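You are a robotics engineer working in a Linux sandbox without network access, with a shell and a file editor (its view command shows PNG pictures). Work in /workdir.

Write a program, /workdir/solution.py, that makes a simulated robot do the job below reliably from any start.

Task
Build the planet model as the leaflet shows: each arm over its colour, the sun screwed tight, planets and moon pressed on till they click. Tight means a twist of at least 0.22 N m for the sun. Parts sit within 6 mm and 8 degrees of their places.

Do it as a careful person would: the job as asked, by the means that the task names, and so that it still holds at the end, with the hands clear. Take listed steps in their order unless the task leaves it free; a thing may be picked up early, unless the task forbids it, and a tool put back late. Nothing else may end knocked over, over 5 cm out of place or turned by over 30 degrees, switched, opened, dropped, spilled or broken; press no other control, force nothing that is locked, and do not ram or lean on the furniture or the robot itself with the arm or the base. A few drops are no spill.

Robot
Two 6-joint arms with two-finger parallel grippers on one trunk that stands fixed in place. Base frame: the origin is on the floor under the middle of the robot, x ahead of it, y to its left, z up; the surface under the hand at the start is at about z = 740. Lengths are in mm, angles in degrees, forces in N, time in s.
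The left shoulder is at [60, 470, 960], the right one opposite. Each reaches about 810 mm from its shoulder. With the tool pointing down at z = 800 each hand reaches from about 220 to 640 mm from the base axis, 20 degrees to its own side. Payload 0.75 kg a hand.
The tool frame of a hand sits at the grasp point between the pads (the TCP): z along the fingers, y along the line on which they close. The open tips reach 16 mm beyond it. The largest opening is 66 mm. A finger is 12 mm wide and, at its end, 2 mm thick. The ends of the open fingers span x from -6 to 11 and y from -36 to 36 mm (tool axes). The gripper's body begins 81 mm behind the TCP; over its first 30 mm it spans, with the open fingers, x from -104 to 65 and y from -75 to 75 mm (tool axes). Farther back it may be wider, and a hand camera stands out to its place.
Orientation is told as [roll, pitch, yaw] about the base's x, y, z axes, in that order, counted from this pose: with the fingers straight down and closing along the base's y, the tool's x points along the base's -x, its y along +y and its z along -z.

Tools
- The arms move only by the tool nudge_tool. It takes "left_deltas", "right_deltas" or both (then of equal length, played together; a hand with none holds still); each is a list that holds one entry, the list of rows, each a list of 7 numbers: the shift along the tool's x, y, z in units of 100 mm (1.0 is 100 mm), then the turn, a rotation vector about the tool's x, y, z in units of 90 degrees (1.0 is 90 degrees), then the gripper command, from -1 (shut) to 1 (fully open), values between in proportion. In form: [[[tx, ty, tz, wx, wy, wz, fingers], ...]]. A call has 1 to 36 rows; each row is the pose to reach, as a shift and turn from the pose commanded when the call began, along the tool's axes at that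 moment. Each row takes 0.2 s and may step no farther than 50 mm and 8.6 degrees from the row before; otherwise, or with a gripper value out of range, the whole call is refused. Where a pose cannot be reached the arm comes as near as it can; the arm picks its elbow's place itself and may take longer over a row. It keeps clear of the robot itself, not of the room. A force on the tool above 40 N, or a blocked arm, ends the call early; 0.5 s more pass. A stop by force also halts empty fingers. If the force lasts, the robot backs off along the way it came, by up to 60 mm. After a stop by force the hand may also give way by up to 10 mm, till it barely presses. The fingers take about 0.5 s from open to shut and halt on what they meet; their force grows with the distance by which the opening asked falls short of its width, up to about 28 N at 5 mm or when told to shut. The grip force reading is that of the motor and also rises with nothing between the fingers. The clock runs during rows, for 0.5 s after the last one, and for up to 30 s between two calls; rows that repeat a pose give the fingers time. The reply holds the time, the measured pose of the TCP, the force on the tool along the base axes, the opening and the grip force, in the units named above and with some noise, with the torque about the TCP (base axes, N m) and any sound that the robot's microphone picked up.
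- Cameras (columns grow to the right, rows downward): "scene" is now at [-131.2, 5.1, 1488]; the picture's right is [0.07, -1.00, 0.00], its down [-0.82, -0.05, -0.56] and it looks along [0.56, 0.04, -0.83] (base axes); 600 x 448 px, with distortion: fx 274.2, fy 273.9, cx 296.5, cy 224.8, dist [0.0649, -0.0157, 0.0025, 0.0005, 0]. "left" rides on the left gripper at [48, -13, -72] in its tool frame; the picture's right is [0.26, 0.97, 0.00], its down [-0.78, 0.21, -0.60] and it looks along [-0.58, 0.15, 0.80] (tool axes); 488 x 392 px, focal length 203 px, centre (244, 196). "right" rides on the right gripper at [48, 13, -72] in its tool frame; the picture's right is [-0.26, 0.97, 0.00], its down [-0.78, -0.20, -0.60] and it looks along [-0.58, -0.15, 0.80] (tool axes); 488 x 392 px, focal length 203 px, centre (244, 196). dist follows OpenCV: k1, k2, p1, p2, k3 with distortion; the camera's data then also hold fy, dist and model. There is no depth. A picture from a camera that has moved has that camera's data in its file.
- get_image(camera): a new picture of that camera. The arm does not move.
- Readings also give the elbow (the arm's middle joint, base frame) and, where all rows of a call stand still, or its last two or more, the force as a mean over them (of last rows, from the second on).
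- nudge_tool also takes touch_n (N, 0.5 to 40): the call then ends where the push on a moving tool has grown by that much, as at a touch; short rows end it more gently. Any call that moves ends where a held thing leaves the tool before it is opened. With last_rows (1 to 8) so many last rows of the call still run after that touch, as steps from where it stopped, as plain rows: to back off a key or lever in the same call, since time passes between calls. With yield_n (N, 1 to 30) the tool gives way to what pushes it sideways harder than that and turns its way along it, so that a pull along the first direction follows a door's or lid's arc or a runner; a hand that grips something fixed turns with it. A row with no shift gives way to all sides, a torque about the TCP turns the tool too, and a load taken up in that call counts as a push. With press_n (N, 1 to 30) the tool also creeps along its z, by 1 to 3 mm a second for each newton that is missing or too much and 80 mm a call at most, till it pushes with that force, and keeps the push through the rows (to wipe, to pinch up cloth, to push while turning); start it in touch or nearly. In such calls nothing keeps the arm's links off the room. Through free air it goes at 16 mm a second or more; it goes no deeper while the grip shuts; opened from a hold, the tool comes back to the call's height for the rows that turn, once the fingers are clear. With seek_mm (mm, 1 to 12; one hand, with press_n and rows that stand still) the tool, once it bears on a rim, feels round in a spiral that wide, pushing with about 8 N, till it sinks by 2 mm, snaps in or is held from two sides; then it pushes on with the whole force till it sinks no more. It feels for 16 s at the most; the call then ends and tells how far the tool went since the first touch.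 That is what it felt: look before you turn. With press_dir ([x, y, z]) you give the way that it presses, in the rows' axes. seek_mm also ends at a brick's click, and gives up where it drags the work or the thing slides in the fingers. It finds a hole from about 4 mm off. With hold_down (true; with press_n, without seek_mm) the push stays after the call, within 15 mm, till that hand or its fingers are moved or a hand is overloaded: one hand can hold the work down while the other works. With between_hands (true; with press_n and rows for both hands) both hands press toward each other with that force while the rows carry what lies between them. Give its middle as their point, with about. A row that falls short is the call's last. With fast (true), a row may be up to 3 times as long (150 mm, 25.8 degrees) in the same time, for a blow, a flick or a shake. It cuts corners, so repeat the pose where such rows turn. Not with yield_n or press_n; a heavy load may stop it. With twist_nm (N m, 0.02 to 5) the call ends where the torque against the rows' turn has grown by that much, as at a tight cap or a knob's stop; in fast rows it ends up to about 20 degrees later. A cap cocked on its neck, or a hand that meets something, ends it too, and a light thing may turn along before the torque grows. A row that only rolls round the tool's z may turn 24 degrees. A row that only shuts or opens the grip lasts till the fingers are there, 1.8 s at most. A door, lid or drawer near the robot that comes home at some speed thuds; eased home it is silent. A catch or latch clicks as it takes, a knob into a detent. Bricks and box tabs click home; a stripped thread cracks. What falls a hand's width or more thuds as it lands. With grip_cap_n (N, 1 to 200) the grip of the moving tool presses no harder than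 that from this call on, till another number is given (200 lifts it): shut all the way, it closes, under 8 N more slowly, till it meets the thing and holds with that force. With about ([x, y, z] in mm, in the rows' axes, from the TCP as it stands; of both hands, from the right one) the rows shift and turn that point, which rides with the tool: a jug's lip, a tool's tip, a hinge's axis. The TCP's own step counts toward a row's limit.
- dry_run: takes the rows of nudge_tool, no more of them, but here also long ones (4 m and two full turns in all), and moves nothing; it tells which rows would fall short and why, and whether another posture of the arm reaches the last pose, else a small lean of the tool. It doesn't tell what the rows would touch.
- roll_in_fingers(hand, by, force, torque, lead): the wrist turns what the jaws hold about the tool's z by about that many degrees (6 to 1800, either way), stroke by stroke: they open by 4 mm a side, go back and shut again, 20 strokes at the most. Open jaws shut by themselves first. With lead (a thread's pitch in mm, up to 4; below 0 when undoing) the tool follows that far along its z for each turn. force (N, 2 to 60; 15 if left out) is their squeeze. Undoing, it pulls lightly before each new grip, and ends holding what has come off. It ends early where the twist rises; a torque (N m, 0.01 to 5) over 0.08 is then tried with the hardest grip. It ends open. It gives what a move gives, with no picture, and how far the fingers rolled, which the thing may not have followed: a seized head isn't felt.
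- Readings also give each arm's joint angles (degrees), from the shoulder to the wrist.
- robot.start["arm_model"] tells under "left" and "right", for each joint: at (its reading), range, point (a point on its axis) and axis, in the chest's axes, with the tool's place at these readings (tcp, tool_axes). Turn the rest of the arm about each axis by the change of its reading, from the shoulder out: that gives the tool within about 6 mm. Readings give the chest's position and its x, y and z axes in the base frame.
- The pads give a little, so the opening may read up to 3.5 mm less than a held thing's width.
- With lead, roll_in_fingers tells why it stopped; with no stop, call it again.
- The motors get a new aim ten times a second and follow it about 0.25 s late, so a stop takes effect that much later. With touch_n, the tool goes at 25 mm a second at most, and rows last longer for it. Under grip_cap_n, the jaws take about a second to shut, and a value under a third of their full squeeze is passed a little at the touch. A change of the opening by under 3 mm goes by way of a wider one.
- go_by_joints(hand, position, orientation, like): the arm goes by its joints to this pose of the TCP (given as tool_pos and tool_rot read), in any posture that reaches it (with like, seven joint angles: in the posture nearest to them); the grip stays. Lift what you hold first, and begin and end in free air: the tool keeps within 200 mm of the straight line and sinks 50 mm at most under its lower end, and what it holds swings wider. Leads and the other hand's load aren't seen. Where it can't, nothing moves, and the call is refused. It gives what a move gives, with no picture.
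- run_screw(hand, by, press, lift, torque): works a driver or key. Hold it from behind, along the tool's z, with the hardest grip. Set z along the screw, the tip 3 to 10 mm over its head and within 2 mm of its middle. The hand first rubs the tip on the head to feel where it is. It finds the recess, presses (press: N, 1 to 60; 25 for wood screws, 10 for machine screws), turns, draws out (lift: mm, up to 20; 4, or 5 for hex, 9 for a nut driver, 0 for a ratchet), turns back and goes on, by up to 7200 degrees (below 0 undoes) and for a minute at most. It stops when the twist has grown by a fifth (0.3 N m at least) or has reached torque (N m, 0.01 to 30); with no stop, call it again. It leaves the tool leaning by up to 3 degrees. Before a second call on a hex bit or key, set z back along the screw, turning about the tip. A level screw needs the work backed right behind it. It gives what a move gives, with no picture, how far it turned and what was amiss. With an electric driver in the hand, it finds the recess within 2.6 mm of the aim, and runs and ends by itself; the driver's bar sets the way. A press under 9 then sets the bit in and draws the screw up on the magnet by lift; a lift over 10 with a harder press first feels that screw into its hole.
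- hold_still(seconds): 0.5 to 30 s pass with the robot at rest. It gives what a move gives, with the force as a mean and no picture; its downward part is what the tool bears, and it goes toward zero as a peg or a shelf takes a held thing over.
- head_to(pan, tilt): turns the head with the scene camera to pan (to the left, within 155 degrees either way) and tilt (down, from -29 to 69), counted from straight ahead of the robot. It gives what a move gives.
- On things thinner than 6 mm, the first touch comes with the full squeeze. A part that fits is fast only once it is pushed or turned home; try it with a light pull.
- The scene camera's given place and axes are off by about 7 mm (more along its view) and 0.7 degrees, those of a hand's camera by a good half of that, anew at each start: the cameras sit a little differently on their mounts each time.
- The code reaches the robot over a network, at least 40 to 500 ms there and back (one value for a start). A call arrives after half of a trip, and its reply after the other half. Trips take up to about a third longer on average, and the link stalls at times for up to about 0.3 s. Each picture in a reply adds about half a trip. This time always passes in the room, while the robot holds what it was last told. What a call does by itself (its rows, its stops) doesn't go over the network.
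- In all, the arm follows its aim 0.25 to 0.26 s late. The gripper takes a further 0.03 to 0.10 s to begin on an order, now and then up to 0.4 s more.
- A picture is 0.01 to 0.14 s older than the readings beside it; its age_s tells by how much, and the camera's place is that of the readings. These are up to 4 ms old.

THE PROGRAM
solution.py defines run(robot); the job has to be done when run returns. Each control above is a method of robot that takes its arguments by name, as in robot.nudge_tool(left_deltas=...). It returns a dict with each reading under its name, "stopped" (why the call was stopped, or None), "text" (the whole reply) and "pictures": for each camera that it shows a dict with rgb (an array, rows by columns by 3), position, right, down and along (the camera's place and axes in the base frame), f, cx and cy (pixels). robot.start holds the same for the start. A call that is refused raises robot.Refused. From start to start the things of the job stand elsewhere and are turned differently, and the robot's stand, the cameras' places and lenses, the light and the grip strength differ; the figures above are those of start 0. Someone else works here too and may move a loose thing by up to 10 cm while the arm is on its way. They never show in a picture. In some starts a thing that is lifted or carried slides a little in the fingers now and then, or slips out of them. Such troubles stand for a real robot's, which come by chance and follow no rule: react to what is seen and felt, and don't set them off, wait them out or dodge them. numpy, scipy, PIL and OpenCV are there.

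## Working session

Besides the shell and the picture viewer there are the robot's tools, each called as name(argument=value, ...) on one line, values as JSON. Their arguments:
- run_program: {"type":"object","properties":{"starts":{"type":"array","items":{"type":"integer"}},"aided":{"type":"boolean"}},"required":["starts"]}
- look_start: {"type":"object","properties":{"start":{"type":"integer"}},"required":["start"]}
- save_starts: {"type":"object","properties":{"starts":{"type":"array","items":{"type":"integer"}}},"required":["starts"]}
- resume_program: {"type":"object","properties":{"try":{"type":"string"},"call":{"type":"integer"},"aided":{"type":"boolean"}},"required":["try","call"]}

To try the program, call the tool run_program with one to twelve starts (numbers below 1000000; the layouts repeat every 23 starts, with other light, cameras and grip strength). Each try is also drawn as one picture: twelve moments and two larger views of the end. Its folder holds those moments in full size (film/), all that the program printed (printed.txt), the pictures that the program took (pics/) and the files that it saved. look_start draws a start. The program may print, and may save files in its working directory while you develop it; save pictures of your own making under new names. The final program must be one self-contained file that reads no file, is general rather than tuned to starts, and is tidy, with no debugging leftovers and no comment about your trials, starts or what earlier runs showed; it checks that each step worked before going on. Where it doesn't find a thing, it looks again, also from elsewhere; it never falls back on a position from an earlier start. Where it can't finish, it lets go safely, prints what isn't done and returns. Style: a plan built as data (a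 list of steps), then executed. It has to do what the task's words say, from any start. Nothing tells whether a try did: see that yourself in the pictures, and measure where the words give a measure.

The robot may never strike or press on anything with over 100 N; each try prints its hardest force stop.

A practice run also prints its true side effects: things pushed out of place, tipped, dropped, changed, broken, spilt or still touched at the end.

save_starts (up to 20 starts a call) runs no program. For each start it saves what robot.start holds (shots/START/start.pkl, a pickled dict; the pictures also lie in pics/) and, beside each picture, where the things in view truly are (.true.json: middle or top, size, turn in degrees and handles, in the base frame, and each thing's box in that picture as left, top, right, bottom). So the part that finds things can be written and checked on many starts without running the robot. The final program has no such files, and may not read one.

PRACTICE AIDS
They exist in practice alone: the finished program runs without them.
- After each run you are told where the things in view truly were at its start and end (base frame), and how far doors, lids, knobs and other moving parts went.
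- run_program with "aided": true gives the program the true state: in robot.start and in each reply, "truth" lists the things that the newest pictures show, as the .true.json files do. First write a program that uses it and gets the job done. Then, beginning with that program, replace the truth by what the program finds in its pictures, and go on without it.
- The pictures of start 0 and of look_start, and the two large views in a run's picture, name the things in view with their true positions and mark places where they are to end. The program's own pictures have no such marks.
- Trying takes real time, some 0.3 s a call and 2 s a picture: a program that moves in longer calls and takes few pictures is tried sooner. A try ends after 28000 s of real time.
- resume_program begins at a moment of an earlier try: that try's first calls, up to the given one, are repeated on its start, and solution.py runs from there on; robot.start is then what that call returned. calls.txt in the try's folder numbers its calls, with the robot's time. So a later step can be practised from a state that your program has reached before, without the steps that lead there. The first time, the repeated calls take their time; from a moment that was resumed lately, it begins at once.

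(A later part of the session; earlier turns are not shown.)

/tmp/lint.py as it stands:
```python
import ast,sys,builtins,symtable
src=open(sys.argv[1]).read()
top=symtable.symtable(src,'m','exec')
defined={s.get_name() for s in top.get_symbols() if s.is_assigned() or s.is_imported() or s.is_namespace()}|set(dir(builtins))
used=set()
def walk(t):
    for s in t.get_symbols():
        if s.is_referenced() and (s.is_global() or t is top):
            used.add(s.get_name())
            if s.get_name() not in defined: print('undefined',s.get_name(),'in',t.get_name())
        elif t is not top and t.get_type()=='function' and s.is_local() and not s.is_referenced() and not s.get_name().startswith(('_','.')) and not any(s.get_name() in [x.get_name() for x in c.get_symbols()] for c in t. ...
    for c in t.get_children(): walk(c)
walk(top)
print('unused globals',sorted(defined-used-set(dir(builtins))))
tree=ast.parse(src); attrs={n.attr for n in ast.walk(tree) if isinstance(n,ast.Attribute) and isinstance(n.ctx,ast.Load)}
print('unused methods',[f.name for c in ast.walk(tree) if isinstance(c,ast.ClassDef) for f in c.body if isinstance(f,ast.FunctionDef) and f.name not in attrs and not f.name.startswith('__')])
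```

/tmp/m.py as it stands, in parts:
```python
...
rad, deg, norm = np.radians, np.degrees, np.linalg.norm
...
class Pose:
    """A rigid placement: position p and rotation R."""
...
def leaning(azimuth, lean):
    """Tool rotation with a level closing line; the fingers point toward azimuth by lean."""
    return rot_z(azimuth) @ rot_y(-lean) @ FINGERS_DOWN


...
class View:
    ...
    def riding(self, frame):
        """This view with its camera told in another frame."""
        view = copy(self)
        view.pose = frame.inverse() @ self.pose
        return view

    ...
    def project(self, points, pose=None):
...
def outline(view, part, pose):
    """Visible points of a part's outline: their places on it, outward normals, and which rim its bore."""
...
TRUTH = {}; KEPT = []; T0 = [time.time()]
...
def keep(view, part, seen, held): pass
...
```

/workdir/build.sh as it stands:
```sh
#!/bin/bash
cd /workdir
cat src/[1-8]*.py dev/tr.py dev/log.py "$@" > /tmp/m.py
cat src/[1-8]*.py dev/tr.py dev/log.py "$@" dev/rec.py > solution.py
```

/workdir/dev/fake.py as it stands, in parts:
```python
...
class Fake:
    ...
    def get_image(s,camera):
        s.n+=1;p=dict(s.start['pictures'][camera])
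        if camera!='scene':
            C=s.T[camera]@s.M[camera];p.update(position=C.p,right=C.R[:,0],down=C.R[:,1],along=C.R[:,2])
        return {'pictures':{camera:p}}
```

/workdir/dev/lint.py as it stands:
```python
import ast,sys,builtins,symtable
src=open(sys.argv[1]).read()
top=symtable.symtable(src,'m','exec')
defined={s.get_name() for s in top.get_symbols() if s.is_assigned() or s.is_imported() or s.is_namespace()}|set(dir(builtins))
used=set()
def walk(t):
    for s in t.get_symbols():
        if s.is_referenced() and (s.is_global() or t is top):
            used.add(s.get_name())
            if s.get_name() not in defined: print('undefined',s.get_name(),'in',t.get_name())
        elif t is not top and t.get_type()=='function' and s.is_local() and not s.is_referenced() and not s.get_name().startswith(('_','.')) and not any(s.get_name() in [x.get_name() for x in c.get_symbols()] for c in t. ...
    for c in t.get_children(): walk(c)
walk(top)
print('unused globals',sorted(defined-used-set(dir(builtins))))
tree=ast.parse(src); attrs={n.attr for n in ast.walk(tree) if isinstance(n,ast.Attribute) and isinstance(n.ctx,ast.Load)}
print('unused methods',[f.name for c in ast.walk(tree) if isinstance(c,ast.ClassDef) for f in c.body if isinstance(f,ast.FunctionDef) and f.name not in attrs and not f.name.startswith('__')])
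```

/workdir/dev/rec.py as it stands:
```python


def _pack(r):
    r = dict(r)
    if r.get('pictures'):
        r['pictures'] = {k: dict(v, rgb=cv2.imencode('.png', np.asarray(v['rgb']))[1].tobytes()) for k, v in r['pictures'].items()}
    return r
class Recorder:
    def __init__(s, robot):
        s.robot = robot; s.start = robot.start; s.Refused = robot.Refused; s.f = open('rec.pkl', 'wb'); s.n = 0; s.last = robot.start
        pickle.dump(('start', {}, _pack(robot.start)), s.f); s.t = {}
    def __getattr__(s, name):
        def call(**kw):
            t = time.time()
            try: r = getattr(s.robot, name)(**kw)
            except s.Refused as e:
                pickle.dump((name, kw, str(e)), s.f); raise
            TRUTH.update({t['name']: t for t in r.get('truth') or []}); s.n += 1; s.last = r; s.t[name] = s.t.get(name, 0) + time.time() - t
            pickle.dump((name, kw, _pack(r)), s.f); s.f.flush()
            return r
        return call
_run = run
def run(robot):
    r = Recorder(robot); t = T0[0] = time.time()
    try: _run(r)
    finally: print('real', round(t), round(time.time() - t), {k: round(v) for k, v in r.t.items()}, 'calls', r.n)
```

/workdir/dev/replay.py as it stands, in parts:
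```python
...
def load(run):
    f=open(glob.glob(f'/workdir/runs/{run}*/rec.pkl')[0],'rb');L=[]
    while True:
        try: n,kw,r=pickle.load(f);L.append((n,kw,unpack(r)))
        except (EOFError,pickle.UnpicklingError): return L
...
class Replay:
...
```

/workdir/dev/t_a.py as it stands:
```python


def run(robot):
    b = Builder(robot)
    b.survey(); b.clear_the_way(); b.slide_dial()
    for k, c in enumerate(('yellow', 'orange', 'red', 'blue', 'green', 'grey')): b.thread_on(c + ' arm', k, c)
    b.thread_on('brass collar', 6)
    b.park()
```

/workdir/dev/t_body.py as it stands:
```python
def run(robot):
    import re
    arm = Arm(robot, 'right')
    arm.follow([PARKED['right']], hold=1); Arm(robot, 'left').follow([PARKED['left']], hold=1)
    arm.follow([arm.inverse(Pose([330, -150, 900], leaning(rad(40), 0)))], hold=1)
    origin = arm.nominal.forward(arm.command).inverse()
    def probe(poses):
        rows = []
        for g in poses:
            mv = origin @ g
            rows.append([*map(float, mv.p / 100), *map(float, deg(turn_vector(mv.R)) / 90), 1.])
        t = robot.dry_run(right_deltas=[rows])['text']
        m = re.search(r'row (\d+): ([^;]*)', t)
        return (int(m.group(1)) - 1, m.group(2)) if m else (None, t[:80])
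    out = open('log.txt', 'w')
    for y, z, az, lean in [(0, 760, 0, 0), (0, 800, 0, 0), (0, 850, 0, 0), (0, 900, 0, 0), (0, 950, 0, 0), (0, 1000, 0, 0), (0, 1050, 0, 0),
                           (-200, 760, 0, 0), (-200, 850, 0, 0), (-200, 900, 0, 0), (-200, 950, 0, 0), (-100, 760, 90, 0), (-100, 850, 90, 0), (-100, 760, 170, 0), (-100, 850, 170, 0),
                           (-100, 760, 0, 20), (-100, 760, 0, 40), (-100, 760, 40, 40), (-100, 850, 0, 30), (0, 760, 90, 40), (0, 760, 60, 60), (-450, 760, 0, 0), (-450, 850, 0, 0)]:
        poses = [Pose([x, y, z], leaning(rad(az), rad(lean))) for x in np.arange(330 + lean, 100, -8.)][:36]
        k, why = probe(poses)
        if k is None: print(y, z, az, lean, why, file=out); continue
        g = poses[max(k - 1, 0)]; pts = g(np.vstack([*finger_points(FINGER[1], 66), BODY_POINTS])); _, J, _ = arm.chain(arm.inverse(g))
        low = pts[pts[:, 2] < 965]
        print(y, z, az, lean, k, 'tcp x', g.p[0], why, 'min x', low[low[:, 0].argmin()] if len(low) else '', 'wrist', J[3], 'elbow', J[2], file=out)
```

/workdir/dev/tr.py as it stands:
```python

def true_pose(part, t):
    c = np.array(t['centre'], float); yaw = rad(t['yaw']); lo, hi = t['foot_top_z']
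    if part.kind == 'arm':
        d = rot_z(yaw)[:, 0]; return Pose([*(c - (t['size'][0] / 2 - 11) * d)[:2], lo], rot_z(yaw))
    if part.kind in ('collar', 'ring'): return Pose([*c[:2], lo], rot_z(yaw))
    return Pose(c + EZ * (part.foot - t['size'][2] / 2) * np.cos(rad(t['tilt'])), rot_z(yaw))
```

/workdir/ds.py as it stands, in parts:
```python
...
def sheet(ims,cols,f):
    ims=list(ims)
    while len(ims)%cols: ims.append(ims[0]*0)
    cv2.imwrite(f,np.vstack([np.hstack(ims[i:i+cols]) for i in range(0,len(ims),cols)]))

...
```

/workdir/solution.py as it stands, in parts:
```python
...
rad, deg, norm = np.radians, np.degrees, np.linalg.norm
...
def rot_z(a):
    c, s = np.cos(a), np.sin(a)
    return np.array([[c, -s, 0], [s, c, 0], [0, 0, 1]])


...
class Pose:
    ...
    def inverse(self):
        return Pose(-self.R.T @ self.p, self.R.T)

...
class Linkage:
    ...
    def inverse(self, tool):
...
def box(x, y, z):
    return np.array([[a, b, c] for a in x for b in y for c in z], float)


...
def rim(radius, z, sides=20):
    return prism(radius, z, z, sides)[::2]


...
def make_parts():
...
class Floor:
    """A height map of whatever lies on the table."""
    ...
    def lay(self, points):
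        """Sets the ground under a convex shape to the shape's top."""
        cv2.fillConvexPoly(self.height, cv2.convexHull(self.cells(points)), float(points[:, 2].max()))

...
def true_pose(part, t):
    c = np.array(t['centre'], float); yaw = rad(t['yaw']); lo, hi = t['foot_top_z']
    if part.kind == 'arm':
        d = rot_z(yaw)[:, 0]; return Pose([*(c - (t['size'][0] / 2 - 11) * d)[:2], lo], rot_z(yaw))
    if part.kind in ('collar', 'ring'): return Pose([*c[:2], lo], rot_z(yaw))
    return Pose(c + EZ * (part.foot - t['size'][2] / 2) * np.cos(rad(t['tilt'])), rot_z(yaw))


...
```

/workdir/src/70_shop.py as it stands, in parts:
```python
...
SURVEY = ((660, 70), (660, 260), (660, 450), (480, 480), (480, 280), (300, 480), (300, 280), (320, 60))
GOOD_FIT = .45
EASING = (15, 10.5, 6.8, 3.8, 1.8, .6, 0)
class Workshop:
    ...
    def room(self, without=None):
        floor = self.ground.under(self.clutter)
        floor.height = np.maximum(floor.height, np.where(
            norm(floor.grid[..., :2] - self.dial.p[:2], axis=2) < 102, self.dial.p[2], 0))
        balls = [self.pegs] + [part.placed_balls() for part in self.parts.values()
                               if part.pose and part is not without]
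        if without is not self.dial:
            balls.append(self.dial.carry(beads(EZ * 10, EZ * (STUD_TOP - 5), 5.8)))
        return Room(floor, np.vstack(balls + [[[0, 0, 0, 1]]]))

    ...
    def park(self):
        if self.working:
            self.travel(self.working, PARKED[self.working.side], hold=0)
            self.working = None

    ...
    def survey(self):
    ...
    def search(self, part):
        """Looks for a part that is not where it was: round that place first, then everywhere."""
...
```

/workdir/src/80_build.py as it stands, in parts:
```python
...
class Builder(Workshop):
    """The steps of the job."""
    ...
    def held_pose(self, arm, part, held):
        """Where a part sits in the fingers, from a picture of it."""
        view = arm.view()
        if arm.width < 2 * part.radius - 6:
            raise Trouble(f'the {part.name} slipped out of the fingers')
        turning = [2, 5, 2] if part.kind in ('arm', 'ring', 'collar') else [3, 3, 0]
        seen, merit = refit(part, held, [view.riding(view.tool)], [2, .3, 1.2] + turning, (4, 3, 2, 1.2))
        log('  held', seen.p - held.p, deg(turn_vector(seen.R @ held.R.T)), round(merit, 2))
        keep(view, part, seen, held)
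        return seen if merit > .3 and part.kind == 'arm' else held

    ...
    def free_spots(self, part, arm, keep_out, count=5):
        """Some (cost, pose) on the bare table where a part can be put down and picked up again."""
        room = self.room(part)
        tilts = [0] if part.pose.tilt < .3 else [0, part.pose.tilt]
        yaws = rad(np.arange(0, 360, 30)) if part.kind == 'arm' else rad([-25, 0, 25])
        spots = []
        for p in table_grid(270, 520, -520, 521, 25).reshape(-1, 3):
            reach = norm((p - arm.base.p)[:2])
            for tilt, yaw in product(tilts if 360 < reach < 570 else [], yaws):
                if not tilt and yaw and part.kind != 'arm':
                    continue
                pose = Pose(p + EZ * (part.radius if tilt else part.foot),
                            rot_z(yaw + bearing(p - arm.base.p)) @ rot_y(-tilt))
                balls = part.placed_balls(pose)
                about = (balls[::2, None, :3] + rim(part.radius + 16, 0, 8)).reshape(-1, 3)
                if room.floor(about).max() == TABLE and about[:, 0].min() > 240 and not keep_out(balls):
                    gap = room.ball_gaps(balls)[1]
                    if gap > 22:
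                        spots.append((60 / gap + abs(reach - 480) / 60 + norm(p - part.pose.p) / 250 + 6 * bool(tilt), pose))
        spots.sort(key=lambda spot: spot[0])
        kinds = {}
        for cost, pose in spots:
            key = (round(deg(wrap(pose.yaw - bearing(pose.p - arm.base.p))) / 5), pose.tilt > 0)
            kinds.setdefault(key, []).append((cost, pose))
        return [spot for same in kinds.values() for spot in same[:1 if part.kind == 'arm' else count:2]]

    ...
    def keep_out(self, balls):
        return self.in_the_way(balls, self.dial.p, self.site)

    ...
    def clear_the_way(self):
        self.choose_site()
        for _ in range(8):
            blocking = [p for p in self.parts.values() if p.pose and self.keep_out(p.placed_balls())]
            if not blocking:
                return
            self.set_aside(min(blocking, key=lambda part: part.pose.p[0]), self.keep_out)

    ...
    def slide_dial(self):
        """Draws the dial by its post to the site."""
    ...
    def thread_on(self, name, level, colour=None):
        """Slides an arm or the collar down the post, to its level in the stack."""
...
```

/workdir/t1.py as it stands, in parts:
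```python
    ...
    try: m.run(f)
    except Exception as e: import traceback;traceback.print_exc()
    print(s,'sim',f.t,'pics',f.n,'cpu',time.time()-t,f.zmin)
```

run_program(starts=[0], aided=true)

```text
start 0: the program ran to its end; ended at 10 s after 26 calls; force stops 0; side effects: none; picture: runs/016_start0/film.png
truly, at the start (base frame, mm): star dial middle [527.0, 41.0, 802.0], turned -85.0 degrees; yellow arm middle [527.0, 367.0, 799.0], turned 1.0 degrees; orange arm middle [501.0, 266.0, 791.0], turned 97.0 degrees; red arm middle [616.0, 251.0, 791.0], turned 90.0 degrees; blue arm middle [320.0, 214.0, 780.0], turned -50.0 degrees; green arm middle [480.0, 406.0, 778.0], turned 1.0 degrees; grey arm middle [381.0, 97.0, 768.0], turned 92.0 degrees; planet ring middle [520.0, -250.0, 757.0], turned -90.0 degrees; brass collar middle [370.0, 452.0, 747.0], turned 51.0 degrees; yellow planet middle [381.0, -198.0, 761.0], turned -169.0 degrees; orange planet middle [379.0, -324.0, 764.0], turned -66.0 degrees; red planet middle [567.0, -171.0, 758.0], turned 145.0 degrees; blue planet middle [374.0, -119.0, 754.0], turned -28.0 degrees; white moon middle [569.0, -223.0, 756.0], turned 166.0 degrees; green planet middle [593.0, -346.0, 760.0], turned 19.0 degrees; grey planet middle [333.0, -90.0, 751.0], turned -16.0 degrees
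truly, at the end (base frame, mm): star dial middle [527.0, 41.0, 802.0], turned -85.0 degrees; yellow arm middle [527.0, 367.0, 799.0], turned 1.0 degrees; orange arm middle [501.0, 266.0, 791.0], turned 97.0 degrees; red arm middle [616.0, 251.0, 791.0], turned 90.0 degrees; blue arm middle [320.0, 214.0, 780.0], turned -50.0 degrees; green arm middle [480.0, 406.0, 778.0], turned 1.0 degrees; grey arm middle [381.0, 97.0, 768.0], turned 92.0 degrees; planet ring middle [520.0, -250.0, 757.0], turned -90.0 degrees; brass collar middle [370.0, 452.0, 747.0], turned 51.0 degrees; yellow planet middle [381.0, -198.0, 761.0], turned -169.0 degrees; orange planet middle [379.0, -324.0, 764.0], turned -66.0 degrees; red planet middle [567.0, -171.0, 758.0], turned 145.0 degrees; blue planet middle [374.0, -119.0, 754.0], turned -28.0 degrees; green planet middle [593.0, -346.0, 760.0], turned 19.0 degrees; grey planet middle [333.0, -90.0, 751.0], turned -16.0 degrees; sun middle [628.0, -412.0, 773.0], turned 4.0 degrees
real 1797907040 16 {'nudge_tool': 7, 'dry_run': 8} calls 26
```

```bash
cd /workdir; cat runs/016_start0/log.txt
```

```text
0 760 0 0 17 tcp x 202.0 the arm would meet the robot's body min x [134. -25. 860.] wrist [202.   -0.  959.7] elbow [ 132.1 -231.4 1137.4]
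0 800 0 0 18 tcp x 194.0 the arm would meet the robot's body min x [126. -25. 900.] wrist [194.    0.  999.7] elbow [ 124.1 -245.3 1157.5]
0 850 0 0 every row is in reach
0 900 0 0 every row is in reach
0 950 0 0 every row is in reach
0 1000 0 0 every row is in reach
0 1050 0 0 0 tcp x 330.0 the arm is stretched min x  wrist [ 326.2   -6.6 1245.6] elbow [ 194.4 -236.  1104.2]
-200 760 0 0 14 tcp x 226.0 the arm would meet the robot's body min x [ 158. -225.  860.] wrist [ 226.  -200.   959.7] elbow [ 146.1 -330.  1218. ]
-200 850 0 0 every row is in reach
-200 900 0 0 every row is in reach
-200 950 0 0 every row is in reach
-100 760 90 0 13 tcp x 234.0 the arm would meet the robot's body min x [159. -68. 870.] wrist [ 234.  -100.   959.7] elbow [ 148.9 -280.9 1183.4]
-100 850 90 0 every row is in reach
-100 760 170 0 16 tcp x 210.0 the arm would meet the robot's body min x [ 102.4 -111.5  910. ] wrist [ 210.  -100.   959.7] elbow [ 136.8 -280.7 1187.7]
-100 850 170 0 every row is in reach
-100 760 0 20 12 tcp x 262.0 the arm would meet the robot's body min x [ 150.4 -135.   964.2] wrist [ 193.7 -100.   947.7] elbow [ 130.9 -273.9 1183.9]
-100 760 0 40 12 tcp x 282.0 the arm would meet the robot's body min x [ 107.3 -135.   913.7] wrist [ 153.6 -100.   913. ] elbow [ 115.  -252.7 1168.3]
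-100 760 40 40 0 tcp x 370.0 the arm can't take that pose from this posture min x [ 213.7 -185.5  913.7] wrist [ 271.7 -182.5  913. ] elbow [ 187.6 -296.6 1177.4]
-100 850 0 30 31 tcp x 120.0 the arm would meet the robot's body min x [  11.1 -125.   902.6] wrist [  20.2 -100.  1022.9] elbow [  43.8 -319.6 1225.9]
0 760 90 40 16 tcp x 250.0 the arm would meet the robot's body min x [175.  -46.2 864.8] wrist [ 250.  -128.4  913. ] elbow [ 170.6 -271.2 1164.6]
0 760 60 60 0 tcp x 390.0 the arm can't take that pose from this posture min x [ 251.3 -170.2  844.7] wrist [ 303.5 -149.8  859.9] elbow [ 216.6 -264.1 1123.3]
-450 760 0 0 13 tcp x 234.0 the arm would meet the robot's body min x [ 166. -475.  860.] wrist [ 234.  -450.   959.7] elbow [ 157.7 -458.8 1249.7]
-450 850 0 0 19 tcp x 186.0 the arm would meet the robot's body min x [ 118. -475.  950.] wrist [ 186.  -450.  1049.7] elbow [ -33.9 -484.9 1250.8]
```

```bash
cd /workdir; python3 - <<'E'
s=open('dev/t_body.py').read()
s=s[:s.index("    for y, z, az, lean in")]+'''    for y in (0, -100, -200, -300, -400):
        for x in (150, 175):
            poses = [Pose([x, y, z], leaning(0, 0)) for z in np.arange(860, 770, -3.)]
            k, why = probe(poses); print('top', x, y, k and poses[k - 1].p[2] - 16.3, why, file=out)
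        for z in (755, 790):
          for az in (0, 90, -90, 170):
            poses = [Pose([x, y, z], leaning(rad(az), 0)) for x in np.arange(275, 170, -3.)]
            k, why = probe(poses); print('front', y, z, az, k and poses[k - 1].p[0], why, file=out)
'''
open('dev/t_body.py','w').write(s)
E
./build.sh dev/t_body.py
```

```text
(no output)
```

run_program(starts=[7], aided=true)

```text
start 7: the program ran to its end; ended at 14 s after 53 calls; force stops 0; side effects: none; picture: runs/017_start7/film.png
truly, at the start (base frame, mm): star dial middle [525.0, -70.0, 802.0], turned -90.0 degrees; yellow arm middle [513.0, 270.0, 799.0], turned 0.0 degrees; orange arm middle [498.0, 150.0, 791.0], turned 0.0 degrees; red arm middle [388.0, 385.0, 785.0], turned -121.0 degrees; blue arm middle [381.0, 78.0, 780.0], turned -20.0 degrees; green arm middle [231.0, 141.0, 772.0], turned -132.0 degrees; grey arm middle [458.0, 190.0, 774.0], turned 0.0 degrees; planet ring middle [520.0, -350.0, 757.0], turned -90.0 degrees; brass collar middle [583.0, 98.0, 753.0], turned -38.0 degrees; yellow planet middle [639.0, -203.0, 761.0], turned 180.0 degrees; orange planet middle [372.0, -53.0, 764.0], turned 76.0 degrees; red planet middle [485.0, -268.0, 758.0], turned -15.0 degrees; blue planet middle [327.0, -199.0, 754.0], turned -128.0 degrees; white moon middle [335.0, -469.0, 750.0], turned 76.0 degrees; green planet middle [459.0, -369.0, 760.0], turned -113.0 degrees; grey planet middle [622.0, -353.0, 757.0], turned 29.0 degrees
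truly, at the end (base frame, mm): star dial middle [525.0, -70.0, 802.0], turned -90.0 degrees; yellow arm middle [513.0, 270.0, 799.0], turned 0.0 degrees; orange arm middle [498.0, 150.0, 791.0], turned 0.0 degrees; red arm middle [388.0, 385.0, 785.0], turned -121.0 degrees; blue arm middle [381.0, 78.0, 780.0], turned -20.0 degrees; green arm middle [231.0, 141.0, 772.0], turned -132.0 degrees; grey arm middle [458.0, 190.0, 774.0], turned 0.0 degrees; planet ring middle [520.0, -350.0, 757.0], turned -90.0 degrees; brass collar middle [583.0, 98.0, 753.0], turned -38.0 degrees; orange planet middle [372.0, -53.0, 764.0], turned 76.0 degrees; red planet middle [485.0, -268.0, 758.0], turned -15.0 degrees; blue planet middle [327.0, -199.0, 754.0], turned -128.0 degrees; white moon middle [335.0, -469.0, 750.0], turned 76.0 degrees; green planet middle [459.0, -369.0, 760.0], turned -113.0 degrees; grey planet middle [622.0, -353.0, 757.0], turned 29.0 degrees; sun middle [379.0, -392.0, 773.0], turned 47.0 degrees
real 1797907117 45 {'nudge_tool': 10, 'dry_run': 34} calls 53
```

```bash
cd /workdir; sed 's/the arm would meet the robot.s//' runs/017_start7/log.txt | paste - - - - -
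```

```text
top 150 0 828.7  body	top 175 0 828.7  body	front 0 755 0 230.0  body	front 0 755 90 245.0  body	front 0 755 -90 248.0  body
front 0 755 170 209.0  body	front 0 790 0 194.0  body	front 0 790 90 230.0  body	front 0 790 -90 230.0  body	front 0 790 170 203.0  body
top 150 -100 828.7  body	top 175 -100 828.7  body	front -100 755 0 230.0  body	front -100 755 90 248.0  body	front -100 755 -90 248.0  body
front -100 755 170 209.0  body	front -100 790 0 194.0  body	front -100 790 90 230.0  body	front -100 790 -90 230.0  body	front -100 790 170 206.0  body
top 150 -200 831.7  body	top 175 -200 831.7  body	front -200 755 0 233.0  body	front -200 755 90 248.0  body	front -200 755 -90 248.0  body
front -200 755 170 209.0  body	front -200 790 0 197.0  body	front -200 790 90 230.0  body	front -200 790 -90 230.0  body	front -200 790 170 206.0  body
top 150 -300 834.7  body	top 175 -300 831.7  body	front -300 755 0 233.0  body	front -300 755 90 248.0  body	front -300 755 -90 248.0  body
front -300 755 170 209.0  body	front -300 790 0 197.0  body	front -300 790 90 233.0  body	front -300 790 -90 230.0  body	front -300 790 170 206.0  body
top 150 -400 0  body	top 175 -400 0  body	front -400 755 0 233.0  body	front -400 755 90 248.0  body	front -400 755 -90 248.0  body
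front -400 755 170 260.0  body	front -400 790 0 197.0  body	front -400 790 90 233.0  body	front -400 790 -90 233.0  body	front -400 790 170 245.0  body
```

```bash
cd /workdir; ./build.sh dev/t_a.py; cat > rp.py <<'E'
# replays a run through the current code, collecting what keep() is given
from ds import *
import io,contextlib
def replay_run(run,stop=None,quiet=True):
    kept=[];m.keep=lambda *a:kept.append(a)
    R=Replay(run,stop)
    class W:
        start=R.start;Refused=R.Refused
        def __getattr__(s,n):
            def call(**kw):
                r=getattr(R,n)(**kw);m.TRUTH.update({t['name']:t for t in r.get('truth') or []});return r
            return call
    with contextlib.redirect_stdout(io.StringIO()) if quiet else contextlib.nullcontext():
        try: m.run(W())
        except (End,Trouble) as e: print('ended',repr(e),R.n)
    return kept
def drawn(v,part,poses,scale=1):
    im=v.raw[...,::-1].copy();im=cv2.resize(im,None,fx=scale,fy=scale,interpolation=cv2.INTER_CUBIC)
    for pose,c in zip(poses,((255,255,0),(255,0,255))):
        o=outline(v,part,pose)
        for u in v.project(pose(o[0])) if len(o[0]) else []: cv2.circle(im,tuple((((u+.5)*scale-.5)*8).astype(int).tolist()),7,c,-1,cv2.LINE_AA,3)
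    return im
E
python3 - <<'E'
from rp import *
K=replay_run('015_start30',150)
ims=[drawn(v.riding(v.tool),p,[seen,held],2)[100:700,150:800] for v,p,seen,held in K[:4]]
sheet(ims,2,'v/a.png');pickle.dump([(v.raw,) for v,*_ in K],open('/tmp/k.pkl','wb'))
E
```

```text
(no output)
```

View /workdir/v/a.png

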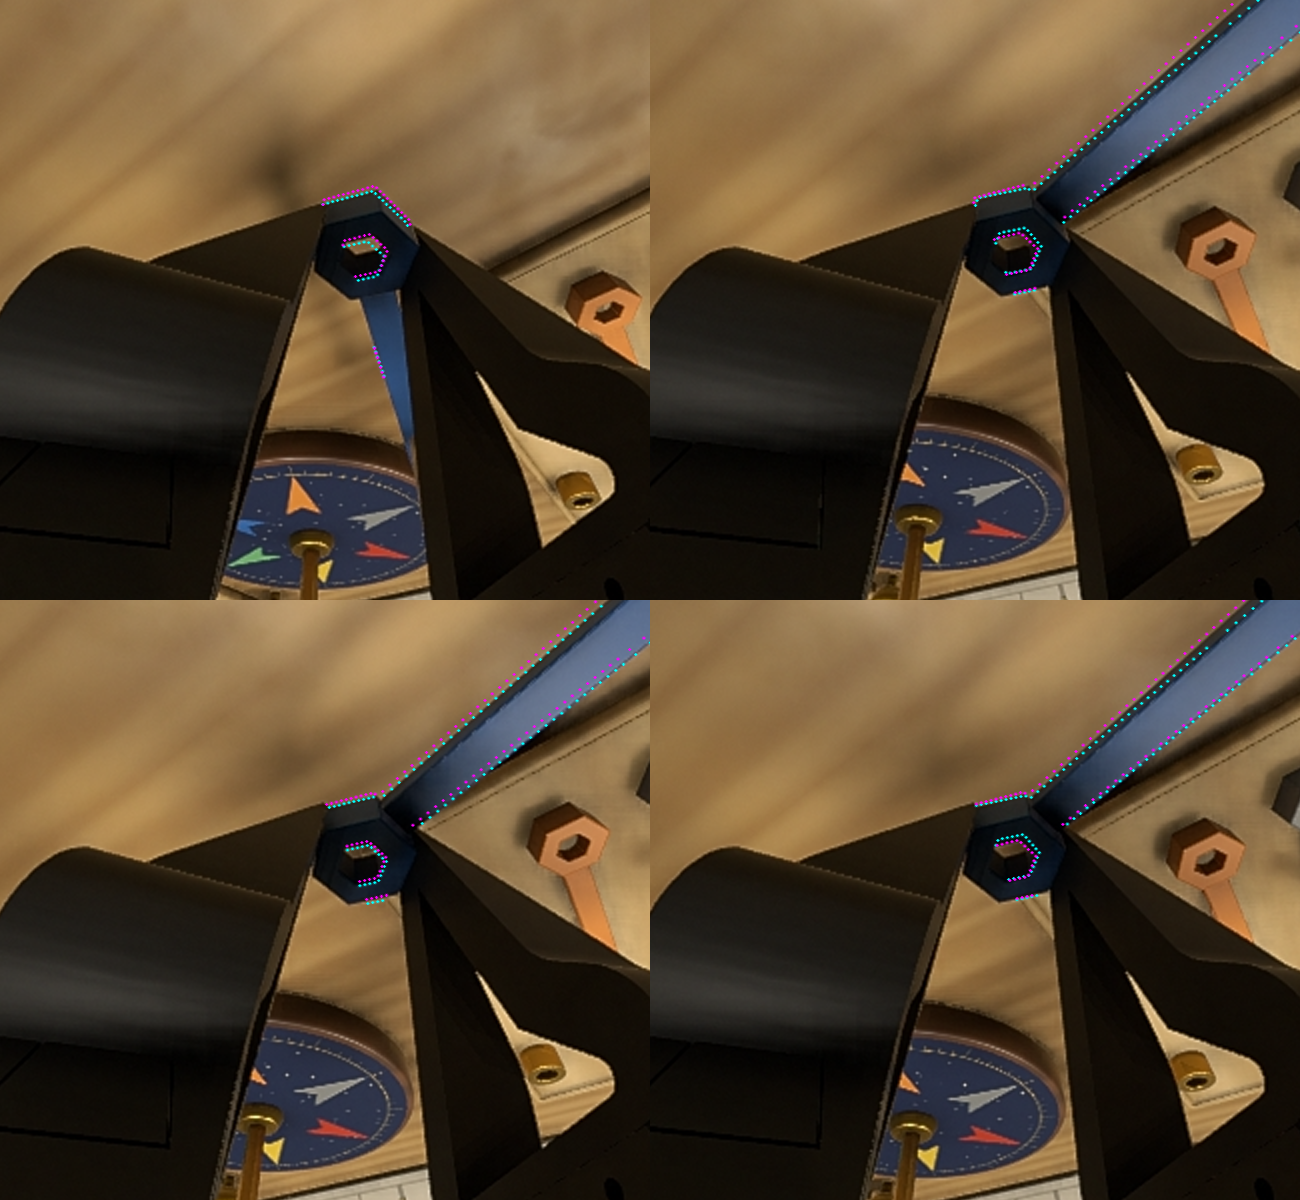

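```bash
cd /workdir; python3 - <<'E'
import re
def sub(f,a,b):
    s=open(f).read();assert s.count(a)==1,(f,a,s.count(a));open(f,'w').write(s.replace(a,b))
sub('src/70_shop.py','''        floor.height = np.maximum(floor.height, np.where(
            norm(floor.grid[..., :2] - self.dial.p[:2], axis=2) < 102, self.dial.p[2], 0))
''','''        floor.lay(self.dial(rim(102, 0, 40)))
        for block in DECK:
            floor.lay(block)
''')
sub('src/70_shop.py','''GOOD_FIT = .45''','''DECK = (box((0, 183), (-800, 800), (838,)), box((0, 168), (350, 800), (1000,)), box((0, 168), (-800, -350), (1000,)))
GOOD_FIT = .45''')
sub('src/80_build.py','''and not keep_out(balls):''','''and not keep_out(balls + [0, 0, 0, 12]):''')
sub('src/80_build.py','''turning = [2, 5, 2] if part.kind''','''turning = [.4, 2, .4] if part.kind''')
E
cat > dev/log.py <<'E'


import pickle, time
np.set_printoptions(precision=1, suppress=True, linewidth=250)
TRUTH = {}; T0 = [time.time()]; LOGF = [None]
def log(*a): print(f'{time.time() - T0[0]:4.0f}', *[np.round(x, 2) if isinstance(x, float) else x for x in a], file=LOGF[0], flush=True)
def heard(arm):
    import re
    t = ' '.join(l for l in arm.heard.split('\n') if re.search('sound|click|thud|crack|heard|left the|microphone', l)); arm.heard = ''; return t[:200]
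def keep(*a): pass
def truth_gap(shop, part, pose=None):
    pose = pose or part.pose; t = TRUTH.get(part.name); d = TRUTH.get('star dial')
    if not t or not d: return ''
    tp = true_pose(part, t); td = Pose([*d['centre'][:2], 760.5], rot_z(rad(d['yaw'])))
    e = (pose.p - shop.dial.p) - (tp.p - td.p)
    return f'[err {e} tilt {t["tilt"]}]'
def truth_now(shop, arm, part):
    if not TRUTH: return ''
    TRUTH.pop(part.name, 0); arm.robot.get_image(camera=arm.side); t = TRUTH.get(part.name); d = TRUTH.get('star dial')
    if not t or not d: return ''
    td = Pose([*d['centre'][:2], 760.5], rot_z(rad(d['yaw']))); r = td.inverse() @ true_pose(part, t)
    return f'[true {r.p} yaw {deg(r.yaw):.0f} tilt {t["tilt"]} dial {d["centre"]} {d["yaw"]} {d["tilt"]}]'
def flat(o, seen):
    if isinstance(o, (Pose, Part, Floor, View, Linkage)):
        if id(o) not in seen:
            seen[id(o)] = 0
            d = {k: flat(v, seen) for k, v in vars(o).items() if k not in ('robot', 'reply', 'free', 'grid')}
            return ('OBJ', type(o).__name__, id(o), d)
        return ('REF', id(o))
    if isinstance(o, (list, tuple)): return type(o)(flat(x, seen) for x in o)
    if isinstance(o, dict): return {k: flat(v, seen) for k, v in o.items()}
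    return o
def unflat(o, seen):
    if isinstance(o, tuple) and len(o) and isinstance(o[0], str) and o[0] == 'REF': return seen[o[1]]
    if isinstance(o, tuple) and len(o) and isinstance(o[0], str) and o[0] == 'OBJ':
        c = globals()[o[1]]; x = seen[o[2]] = Floor() if c is Floor else c.__new__(c)
        vars(x).update({k: unflat(v, seen) for k, v in o[3].items()}); return x
    if isinstance(o, (list, tuple)): return type(o)(unflat(x, seen) for x in o)
    if isinstance(o, dict): return {k: unflat(v, seen) for k, v in o.items()}
    return o
def checkpoint(b, name):
    if LOGF[0]:
        log('CHECKPOINT', name, 'call', b.robot.n)
        pickle.dump(flat({k: [] if k in ('views', 'sightings') else v for k, v in vars(b).items() if k != 'robot'}, {}), open(f'ck_{b.robot.n}.pkl', 'wb'))
def restore(robot, path):
    b = Builder.__new__(Builder); vars(b).update(unflat(pickle.load(open(path, 'rb')), {})); b.robot = robot
    for arm in b.arms: arm.robot = robot; arm.reply = robot.start if robot else None
    fresh = make_parts()
    for n, p in b.parts.items(): vars(p).update({k: v for k, v in vars(fresh[n]).items() if k not in ('pose', 'fitted')})
    return b
E
python3 - <<'E'
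s=open('/workdir/dev/rec.py').read()
s=s.replace("r = Recorder(robot); t = T0[0] = time.time()","r = Recorder(robot); t = T0[0] = time.time(); LOGF[0] = open('log.txt', 'w')")
s=s.replace("    finally: print('real', round(t), round(time.time() - t), {k: round(v) for k, v in r.t.items()}, 'calls', r.n)",
"""    except Exception as e:
        import traceback; traceback.print_exc(file=LOGF[0]); print('EXC', repr(e))
    finally: log('real', round(time.time() - t), {k: round(v) for k, v in r.t.items()}, 'calls', r.n)""")
open('/workdir/dev/rec.py','w').write(s)
E
cat > dev/t_a.py <<'E'


def run(robot):
    b = Builder(robot)
    b.survey(); b.clear_the_way(); b.slide_dial(); checkpoint(b, 'slid')
    for k, c in enumerate(('yellow', 'orange', 'red', 'blue', 'green', 'grey')): b.thread_on(c + ' arm', k, c); checkpoint(b, c)
    b.thread_on('brass collar', 6)
    b.park(); checkpoint(b, 'collar')
E
./build.sh dev/t_a.py; python3 dev/lint.py solution.py | grep -v "unused local"; head -5 runs/015_start0/calls.txt
```

```text
unused globals ['EX', 'STUD', '_', 'field', 'restore']
unused methods []
1 2.8 s nudge_tool
2 5.4 s nudge_tool
3 6.5 s head_to
4 6.6 s get_image
5 11.7 s nudge_tool
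```

run_program(starts=[0,24,25,30], aided=true)

```text
start 0: the program ran to its end; ended at 583 s after 312 calls; force stops 0; side effects: none; picture: runs/018_start0/film.png
truly, at the start (base frame, mm): star dial middle [527.0, 41.0, 802.0], turned -85.0 degrees; yellow arm middle [527.0, 367.0, 799.0], turned 1.0 degrees; orange arm middle [501.0, 266.0, 791.0], turned 97.0 degrees; red arm middle [616.0, 251.0, 791.0], turned 90.0 degrees; blue arm middle [320.0, 214.0, 780.0], turned -50.0 degrees; green arm middle [480.0, 406.0, 778.0], turned 1.0 degrees; grey arm middle [381.0, 97.0, 768.0], turned 92.0 degrees; planet ring middle [520.0, -250.0, 757.0], turned -90.0 degrees; brass collar middle [370.0, 452.0, 747.0], turned 51.0 degrees; yellow planet middle [381.0, -198.0, 761.0], turned -169.0 degrees; orange planet middle [379.0, -324.0, 764.0], turned -66.0 degrees; red planet middle [567.0, -171.0, 758.0], turned 145.0 degrees; blue planet middle [374.0, -119.0, 754.0], turned -28.0 degrees; white moon middle [569.0, -223.0, 756.0], turned 166.0 degrees; green planet middle [593.0, -346.0, 760.0], turned 19.0 degrees; grey planet middle [333.0, -90.0, 751.0], turned -16.0 degrees
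truly, at the end (base frame, mm): star dial middle [326.0, 8.0, 802.0], turned -85.0 degrees; yellow arm middle [396.0, -26.0, 821.0], turned -25.0 degrees; orange arm middle [269.0, 34.0, 825.0], turned 155.0 degrees; red arm middle [367.0, 36.0, 837.0], turned 35.0 degrees; blue arm middle [282.0, -23.0, 843.0], turned -145.0 degrees; green arm middle [328.0, -23.0, 848.0], turned -85.0 degrees; grey arm middle [323.0, 30.0, 855.0], turned 95.0 degrees; planet ring middle [520.0, -250.0, 757.0], turned -90.0 degrees; brass collar middle [326.0, 8.0, 847.0], turned 25.0 degrees; yellow planet middle [381.0, -198.0, 761.0], turned -169.0 degrees; orange planet middle [379.0, -324.0, 764.0], turned -66.0 degrees; red planet middle [567.0, -171.0, 758.0], turned 145.0 degrees; blue planet middle [261.0, -85.0, 750.0], turned 135.0 degrees; white moon middle [569.0, -223.0, 756.0], turned 166.0 degrees; green planet middle [593.0, -346.0, 760.0], turned 19.0 degrees; grey planet middle [276.0, -121.0, 751.0], turned 103.0 degrees

start 24: the program ran to its end; ended at 329 s after 150 calls; force stops 0; side effects: none; picture: runs/018_start24/film.png
truly, at the start (base frame, mm): star dial middle [575.0, -20.0, 802.0], turned -90.0 degrees; yellow arm middle [563.0, 320.0, 799.0], turned 0.0 degrees; orange arm middle [420.0, 330.0, 785.0], turned 68.0 degrees; red arm middle [394.0, 124.0, 785.0], turned -10.0 degrees; blue arm middle [346.0, -96.0, 780.0], turned -16.0 degrees; green arm middle [774.0, 267.0, 772.0], turned -89.0 degrees; grey arm middle [547.0, 264.0, 774.0], turned 143.0 degrees; planet ring middle [570.0, -300.0, 757.0], turned -90.0 degrees; brass collar middle [348.0, 212.0, 747.0], turned 151.0 degrees; yellow planet middle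 [532.0, -223.0, 767.0], turned 154.0 degrees; orange planet middle [716.0, -146.0, 764.0], turned -17.0 degrees; red planet middle [505.0, -154.0, 752.0], turned -54.0 degrees; blue planet middle [664.0, -154.0, 754.0], turned 101.0 degrees; white moon middle [660.0, -336.0, 756.0], turned -129.0 degrees; green planet middle [463.0, -185.0, 760.0], turned -3.0 degrees; grey planet middle [388.0, -469.0, 751.0], turned -84.0 degrees
truly, at the end (base frame, mm): star dial middle [337.0, -7.0, 802.0], turned -90.0 degrees; yellow arm middle [563.0, 320.0, 799.0], turned 0.0 degrees; orange arm middle [420.0, 330.0, 785.0], turned 68.0 degrees; red arm middle [394.0, 124.0, 785.0], turned -10.0 degrees; blue arm middle [328.0, -202.0, 780.0], turned -137.0 degrees; green arm middle [774.0, 267.0, 772.0], turned -89.0 degrees; grey arm middle [547.0, 264.0, 774.0], turned 143.0 degrees; planet ring middle [570.0, -300.0, 757.0], turned -90.0 degrees; brass collar middle [348.0, 212.0, 747.0], turned 151.0 degrees; yellow planet middle [532.0, -223.0, 767.0], turned 154.0 degrees; orange planet middle [716.0, -146.0, 764.0], turned -17.0 degrees; red planet middle [505.0, -154.0, 752.0], turned -54.0 degrees; blue planet middle [664.0, -154.0, 754.0], turned 101.0 degrees; green planet middle [463.0, -185.0, 760.0], turned -3.0 degrees; grey planet middle [388.0, -469.0, 751.0], turned -84.0 degrees; sun middle [630.0, -458.0, 773.0], turned -94.0 degrees
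EXC Trouble('the yellow arm is out of reach')

start 25: the program ran to its end; ended at 653 s after 324 calls; force stops 0; side effects: none; picture: runs/018_start25/film.png
truly, at the start (base frame, mm): star dial middle [567.0, 46.0, 802.0], turned -88.0 degrees; yellow arm middle [513.0, 370.0, 799.0], turned 0.0 degrees; orange arm middle [314.0, -14.0, 785.0], turned -68.0 degrees; red arm middle [501.0, 233.0, 791.0], turned -36.0 degrees; blue arm middle [352.0, 307.0, 780.0], turned -130.0 degrees; green arm middle [466.0, 410.0, 778.0], turned 0.0 degrees; grey arm middle [611.0, 290.0, 774.0], turned -121.0 degrees; planet ring middle [517.0, -266.0, 757.0], turned -91.0 degrees; brass collar middle [416.0, 474.0, 747.0], turned 147.0 degrees; yellow planet middle [320.0, -222.0, 761.0], turned 102.0 degrees; orange planet middle [403.0, -340.0, 770.0], turned 99.0 degrees; red planet middle [609.0, -100.0, 752.0], turned -154.0 degrees; blue planet middle [617.0, -224.0, 760.0], turned 2.0 degrees; white moon middle [444.0, -96.0, 750.0], turned -16.0 degrees; green planet middle [436.0, -58.0, 754.0], turned 89.0 degrees; grey planet middle [517.0, -83.0, 751.0], turned 109.0 degrees
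truly, at the end (base frame, mm): star dial middle [323.0, 17.0, 802.0], turned -87.0 degrees; yellow arm middle [392.0, -19.0, 821.0], turned -27.0 degrees; orange arm middle [268.0, 45.0, 825.0], turned 153.0 degrees; red arm middle [366.0, 44.0, 837.0], turned 33.0 degrees; blue arm middle [278.0, -13.0, 843.0], turned -147.0 degrees; green arm middle [324.0, -14.0, 848.0], turned -87.0 degrees; grey arm middle [322.0, 39.0, 856.0], turned 93.0 degrees; planet ring middle [517.0, -266.0, 757.0], turned -91.0 degrees; brass collar middle [323.0, 17.0, 847.0], turned 147.0 degrees; yellow planet middle [320.0, -222.0, 761.0], turned 102.0 degrees; orange planet middle [403.0, -340.0, 770.0], turned 99.0 degrees; red planet middle [609.0, -100.0, 752.0], turned -154.0 degrees; blue planet middle [617.0, -224.0, 760.0], turned 2.0 degrees; white moon middle [444.0, -96.0, 750.0], turned -16.0 degrees; green planet middle [369.0, -121.0, 754.0], turned -13.0 degrees; sun middle [442.0, -221.0, 779.0], turned -101.0 degrees

start 30: the program ran to its end; ended at 442 s after 180 calls; force stops 0; side effects: none; picture: runs/018_start30/film.png
truly, at the start (base frame, mm): star dial middle [525.0, -70.0, 802.0], turned -90.0 degrees; yellow arm middle [513.0, 270.0, 799.0], turned 0.0 degrees; orange arm middle [498.0, 150.0, 791.0], turned 0.0 degrees; red arm middle [388.0, 385.0, 785.0], turned -121.0 degrees; blue arm middle [381.0, 78.0, 780.0], turned -20.0 degrees; green arm middle [231.0, 141.0, 772.0], turned -132.0 degrees; grey arm middle [458.0, 190.0, 774.0], turned 0.0 degrees; planet ring middle [520.0, -350.0, 757.0], turned -90.0 degrees; brass collar middle [583.0, 98.0, 753.0], turned -38.0 degrees; yellow planet middle [639.0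, -203.0, 761.0], turned 180.0 degrees; orange planet middle [372.0, -53.0, 764.0], turned 76.0 degrees; red planet middle [485.0, -268.0, 758.0], turned -15.0 degrees; blue planet middle [327.0, -199.0, 754.0], turned -128.0 degrees; white moon middle [335.0, -469.0, 750.0], turned 76.0 degrees; green planet middle [459.0, -369.0, 760.0], turned -113.0 degrees; grey planet middle [622.0, -353.0, 757.0], turned 29.0 degrees
truly, at the end (base frame, mm): star dial middle [323.0, -19.0, 802.0], turned -90.0 degrees; yellow arm middle [513.0, 270.0, 799.0], turned 0.0 degrees; orange arm middle [498.0, 150.0, 791.0], turned 0.0 degrees; red arm middle [388.0, 385.0, 785.0], turned -121.0 degrees; blue arm middle [336.0, 177.0, 780.0], turned 101.0 degrees; green arm middle [231.0, 141.0, 772.0], turned -132.0 degrees; grey arm middle [458.0, 190.0, 774.0], turned 0.0 degrees; planet ring middle [520.0, -350.0, 757.0], turned -90.0 degrees; brass collar middle [583.0, 98.0, 753.0], turned -38.0 degrees; yellow planet middle [639.0, -203.0, 761.0], turned 180.0 degrees; orange planet middle [468.0, 502.0, 764.0], turned -91.0 degrees; red planet middle [485.0, -268.0, 758.0], turned -15.0 degrees; blue planet middle [327.0, -199.0, 754.0], turned -128.0 degrees; white moon middle [335.0, -469.0, 750.0], turned 76.0 degrees; green planet middle [459.0, -369.0, 760.0], turned -113.0 degrees; sun middle [379.0, -392.0, 773.0], turned 47.0 degrees
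EXC Trouble('the yellow arm is out of reach')
```

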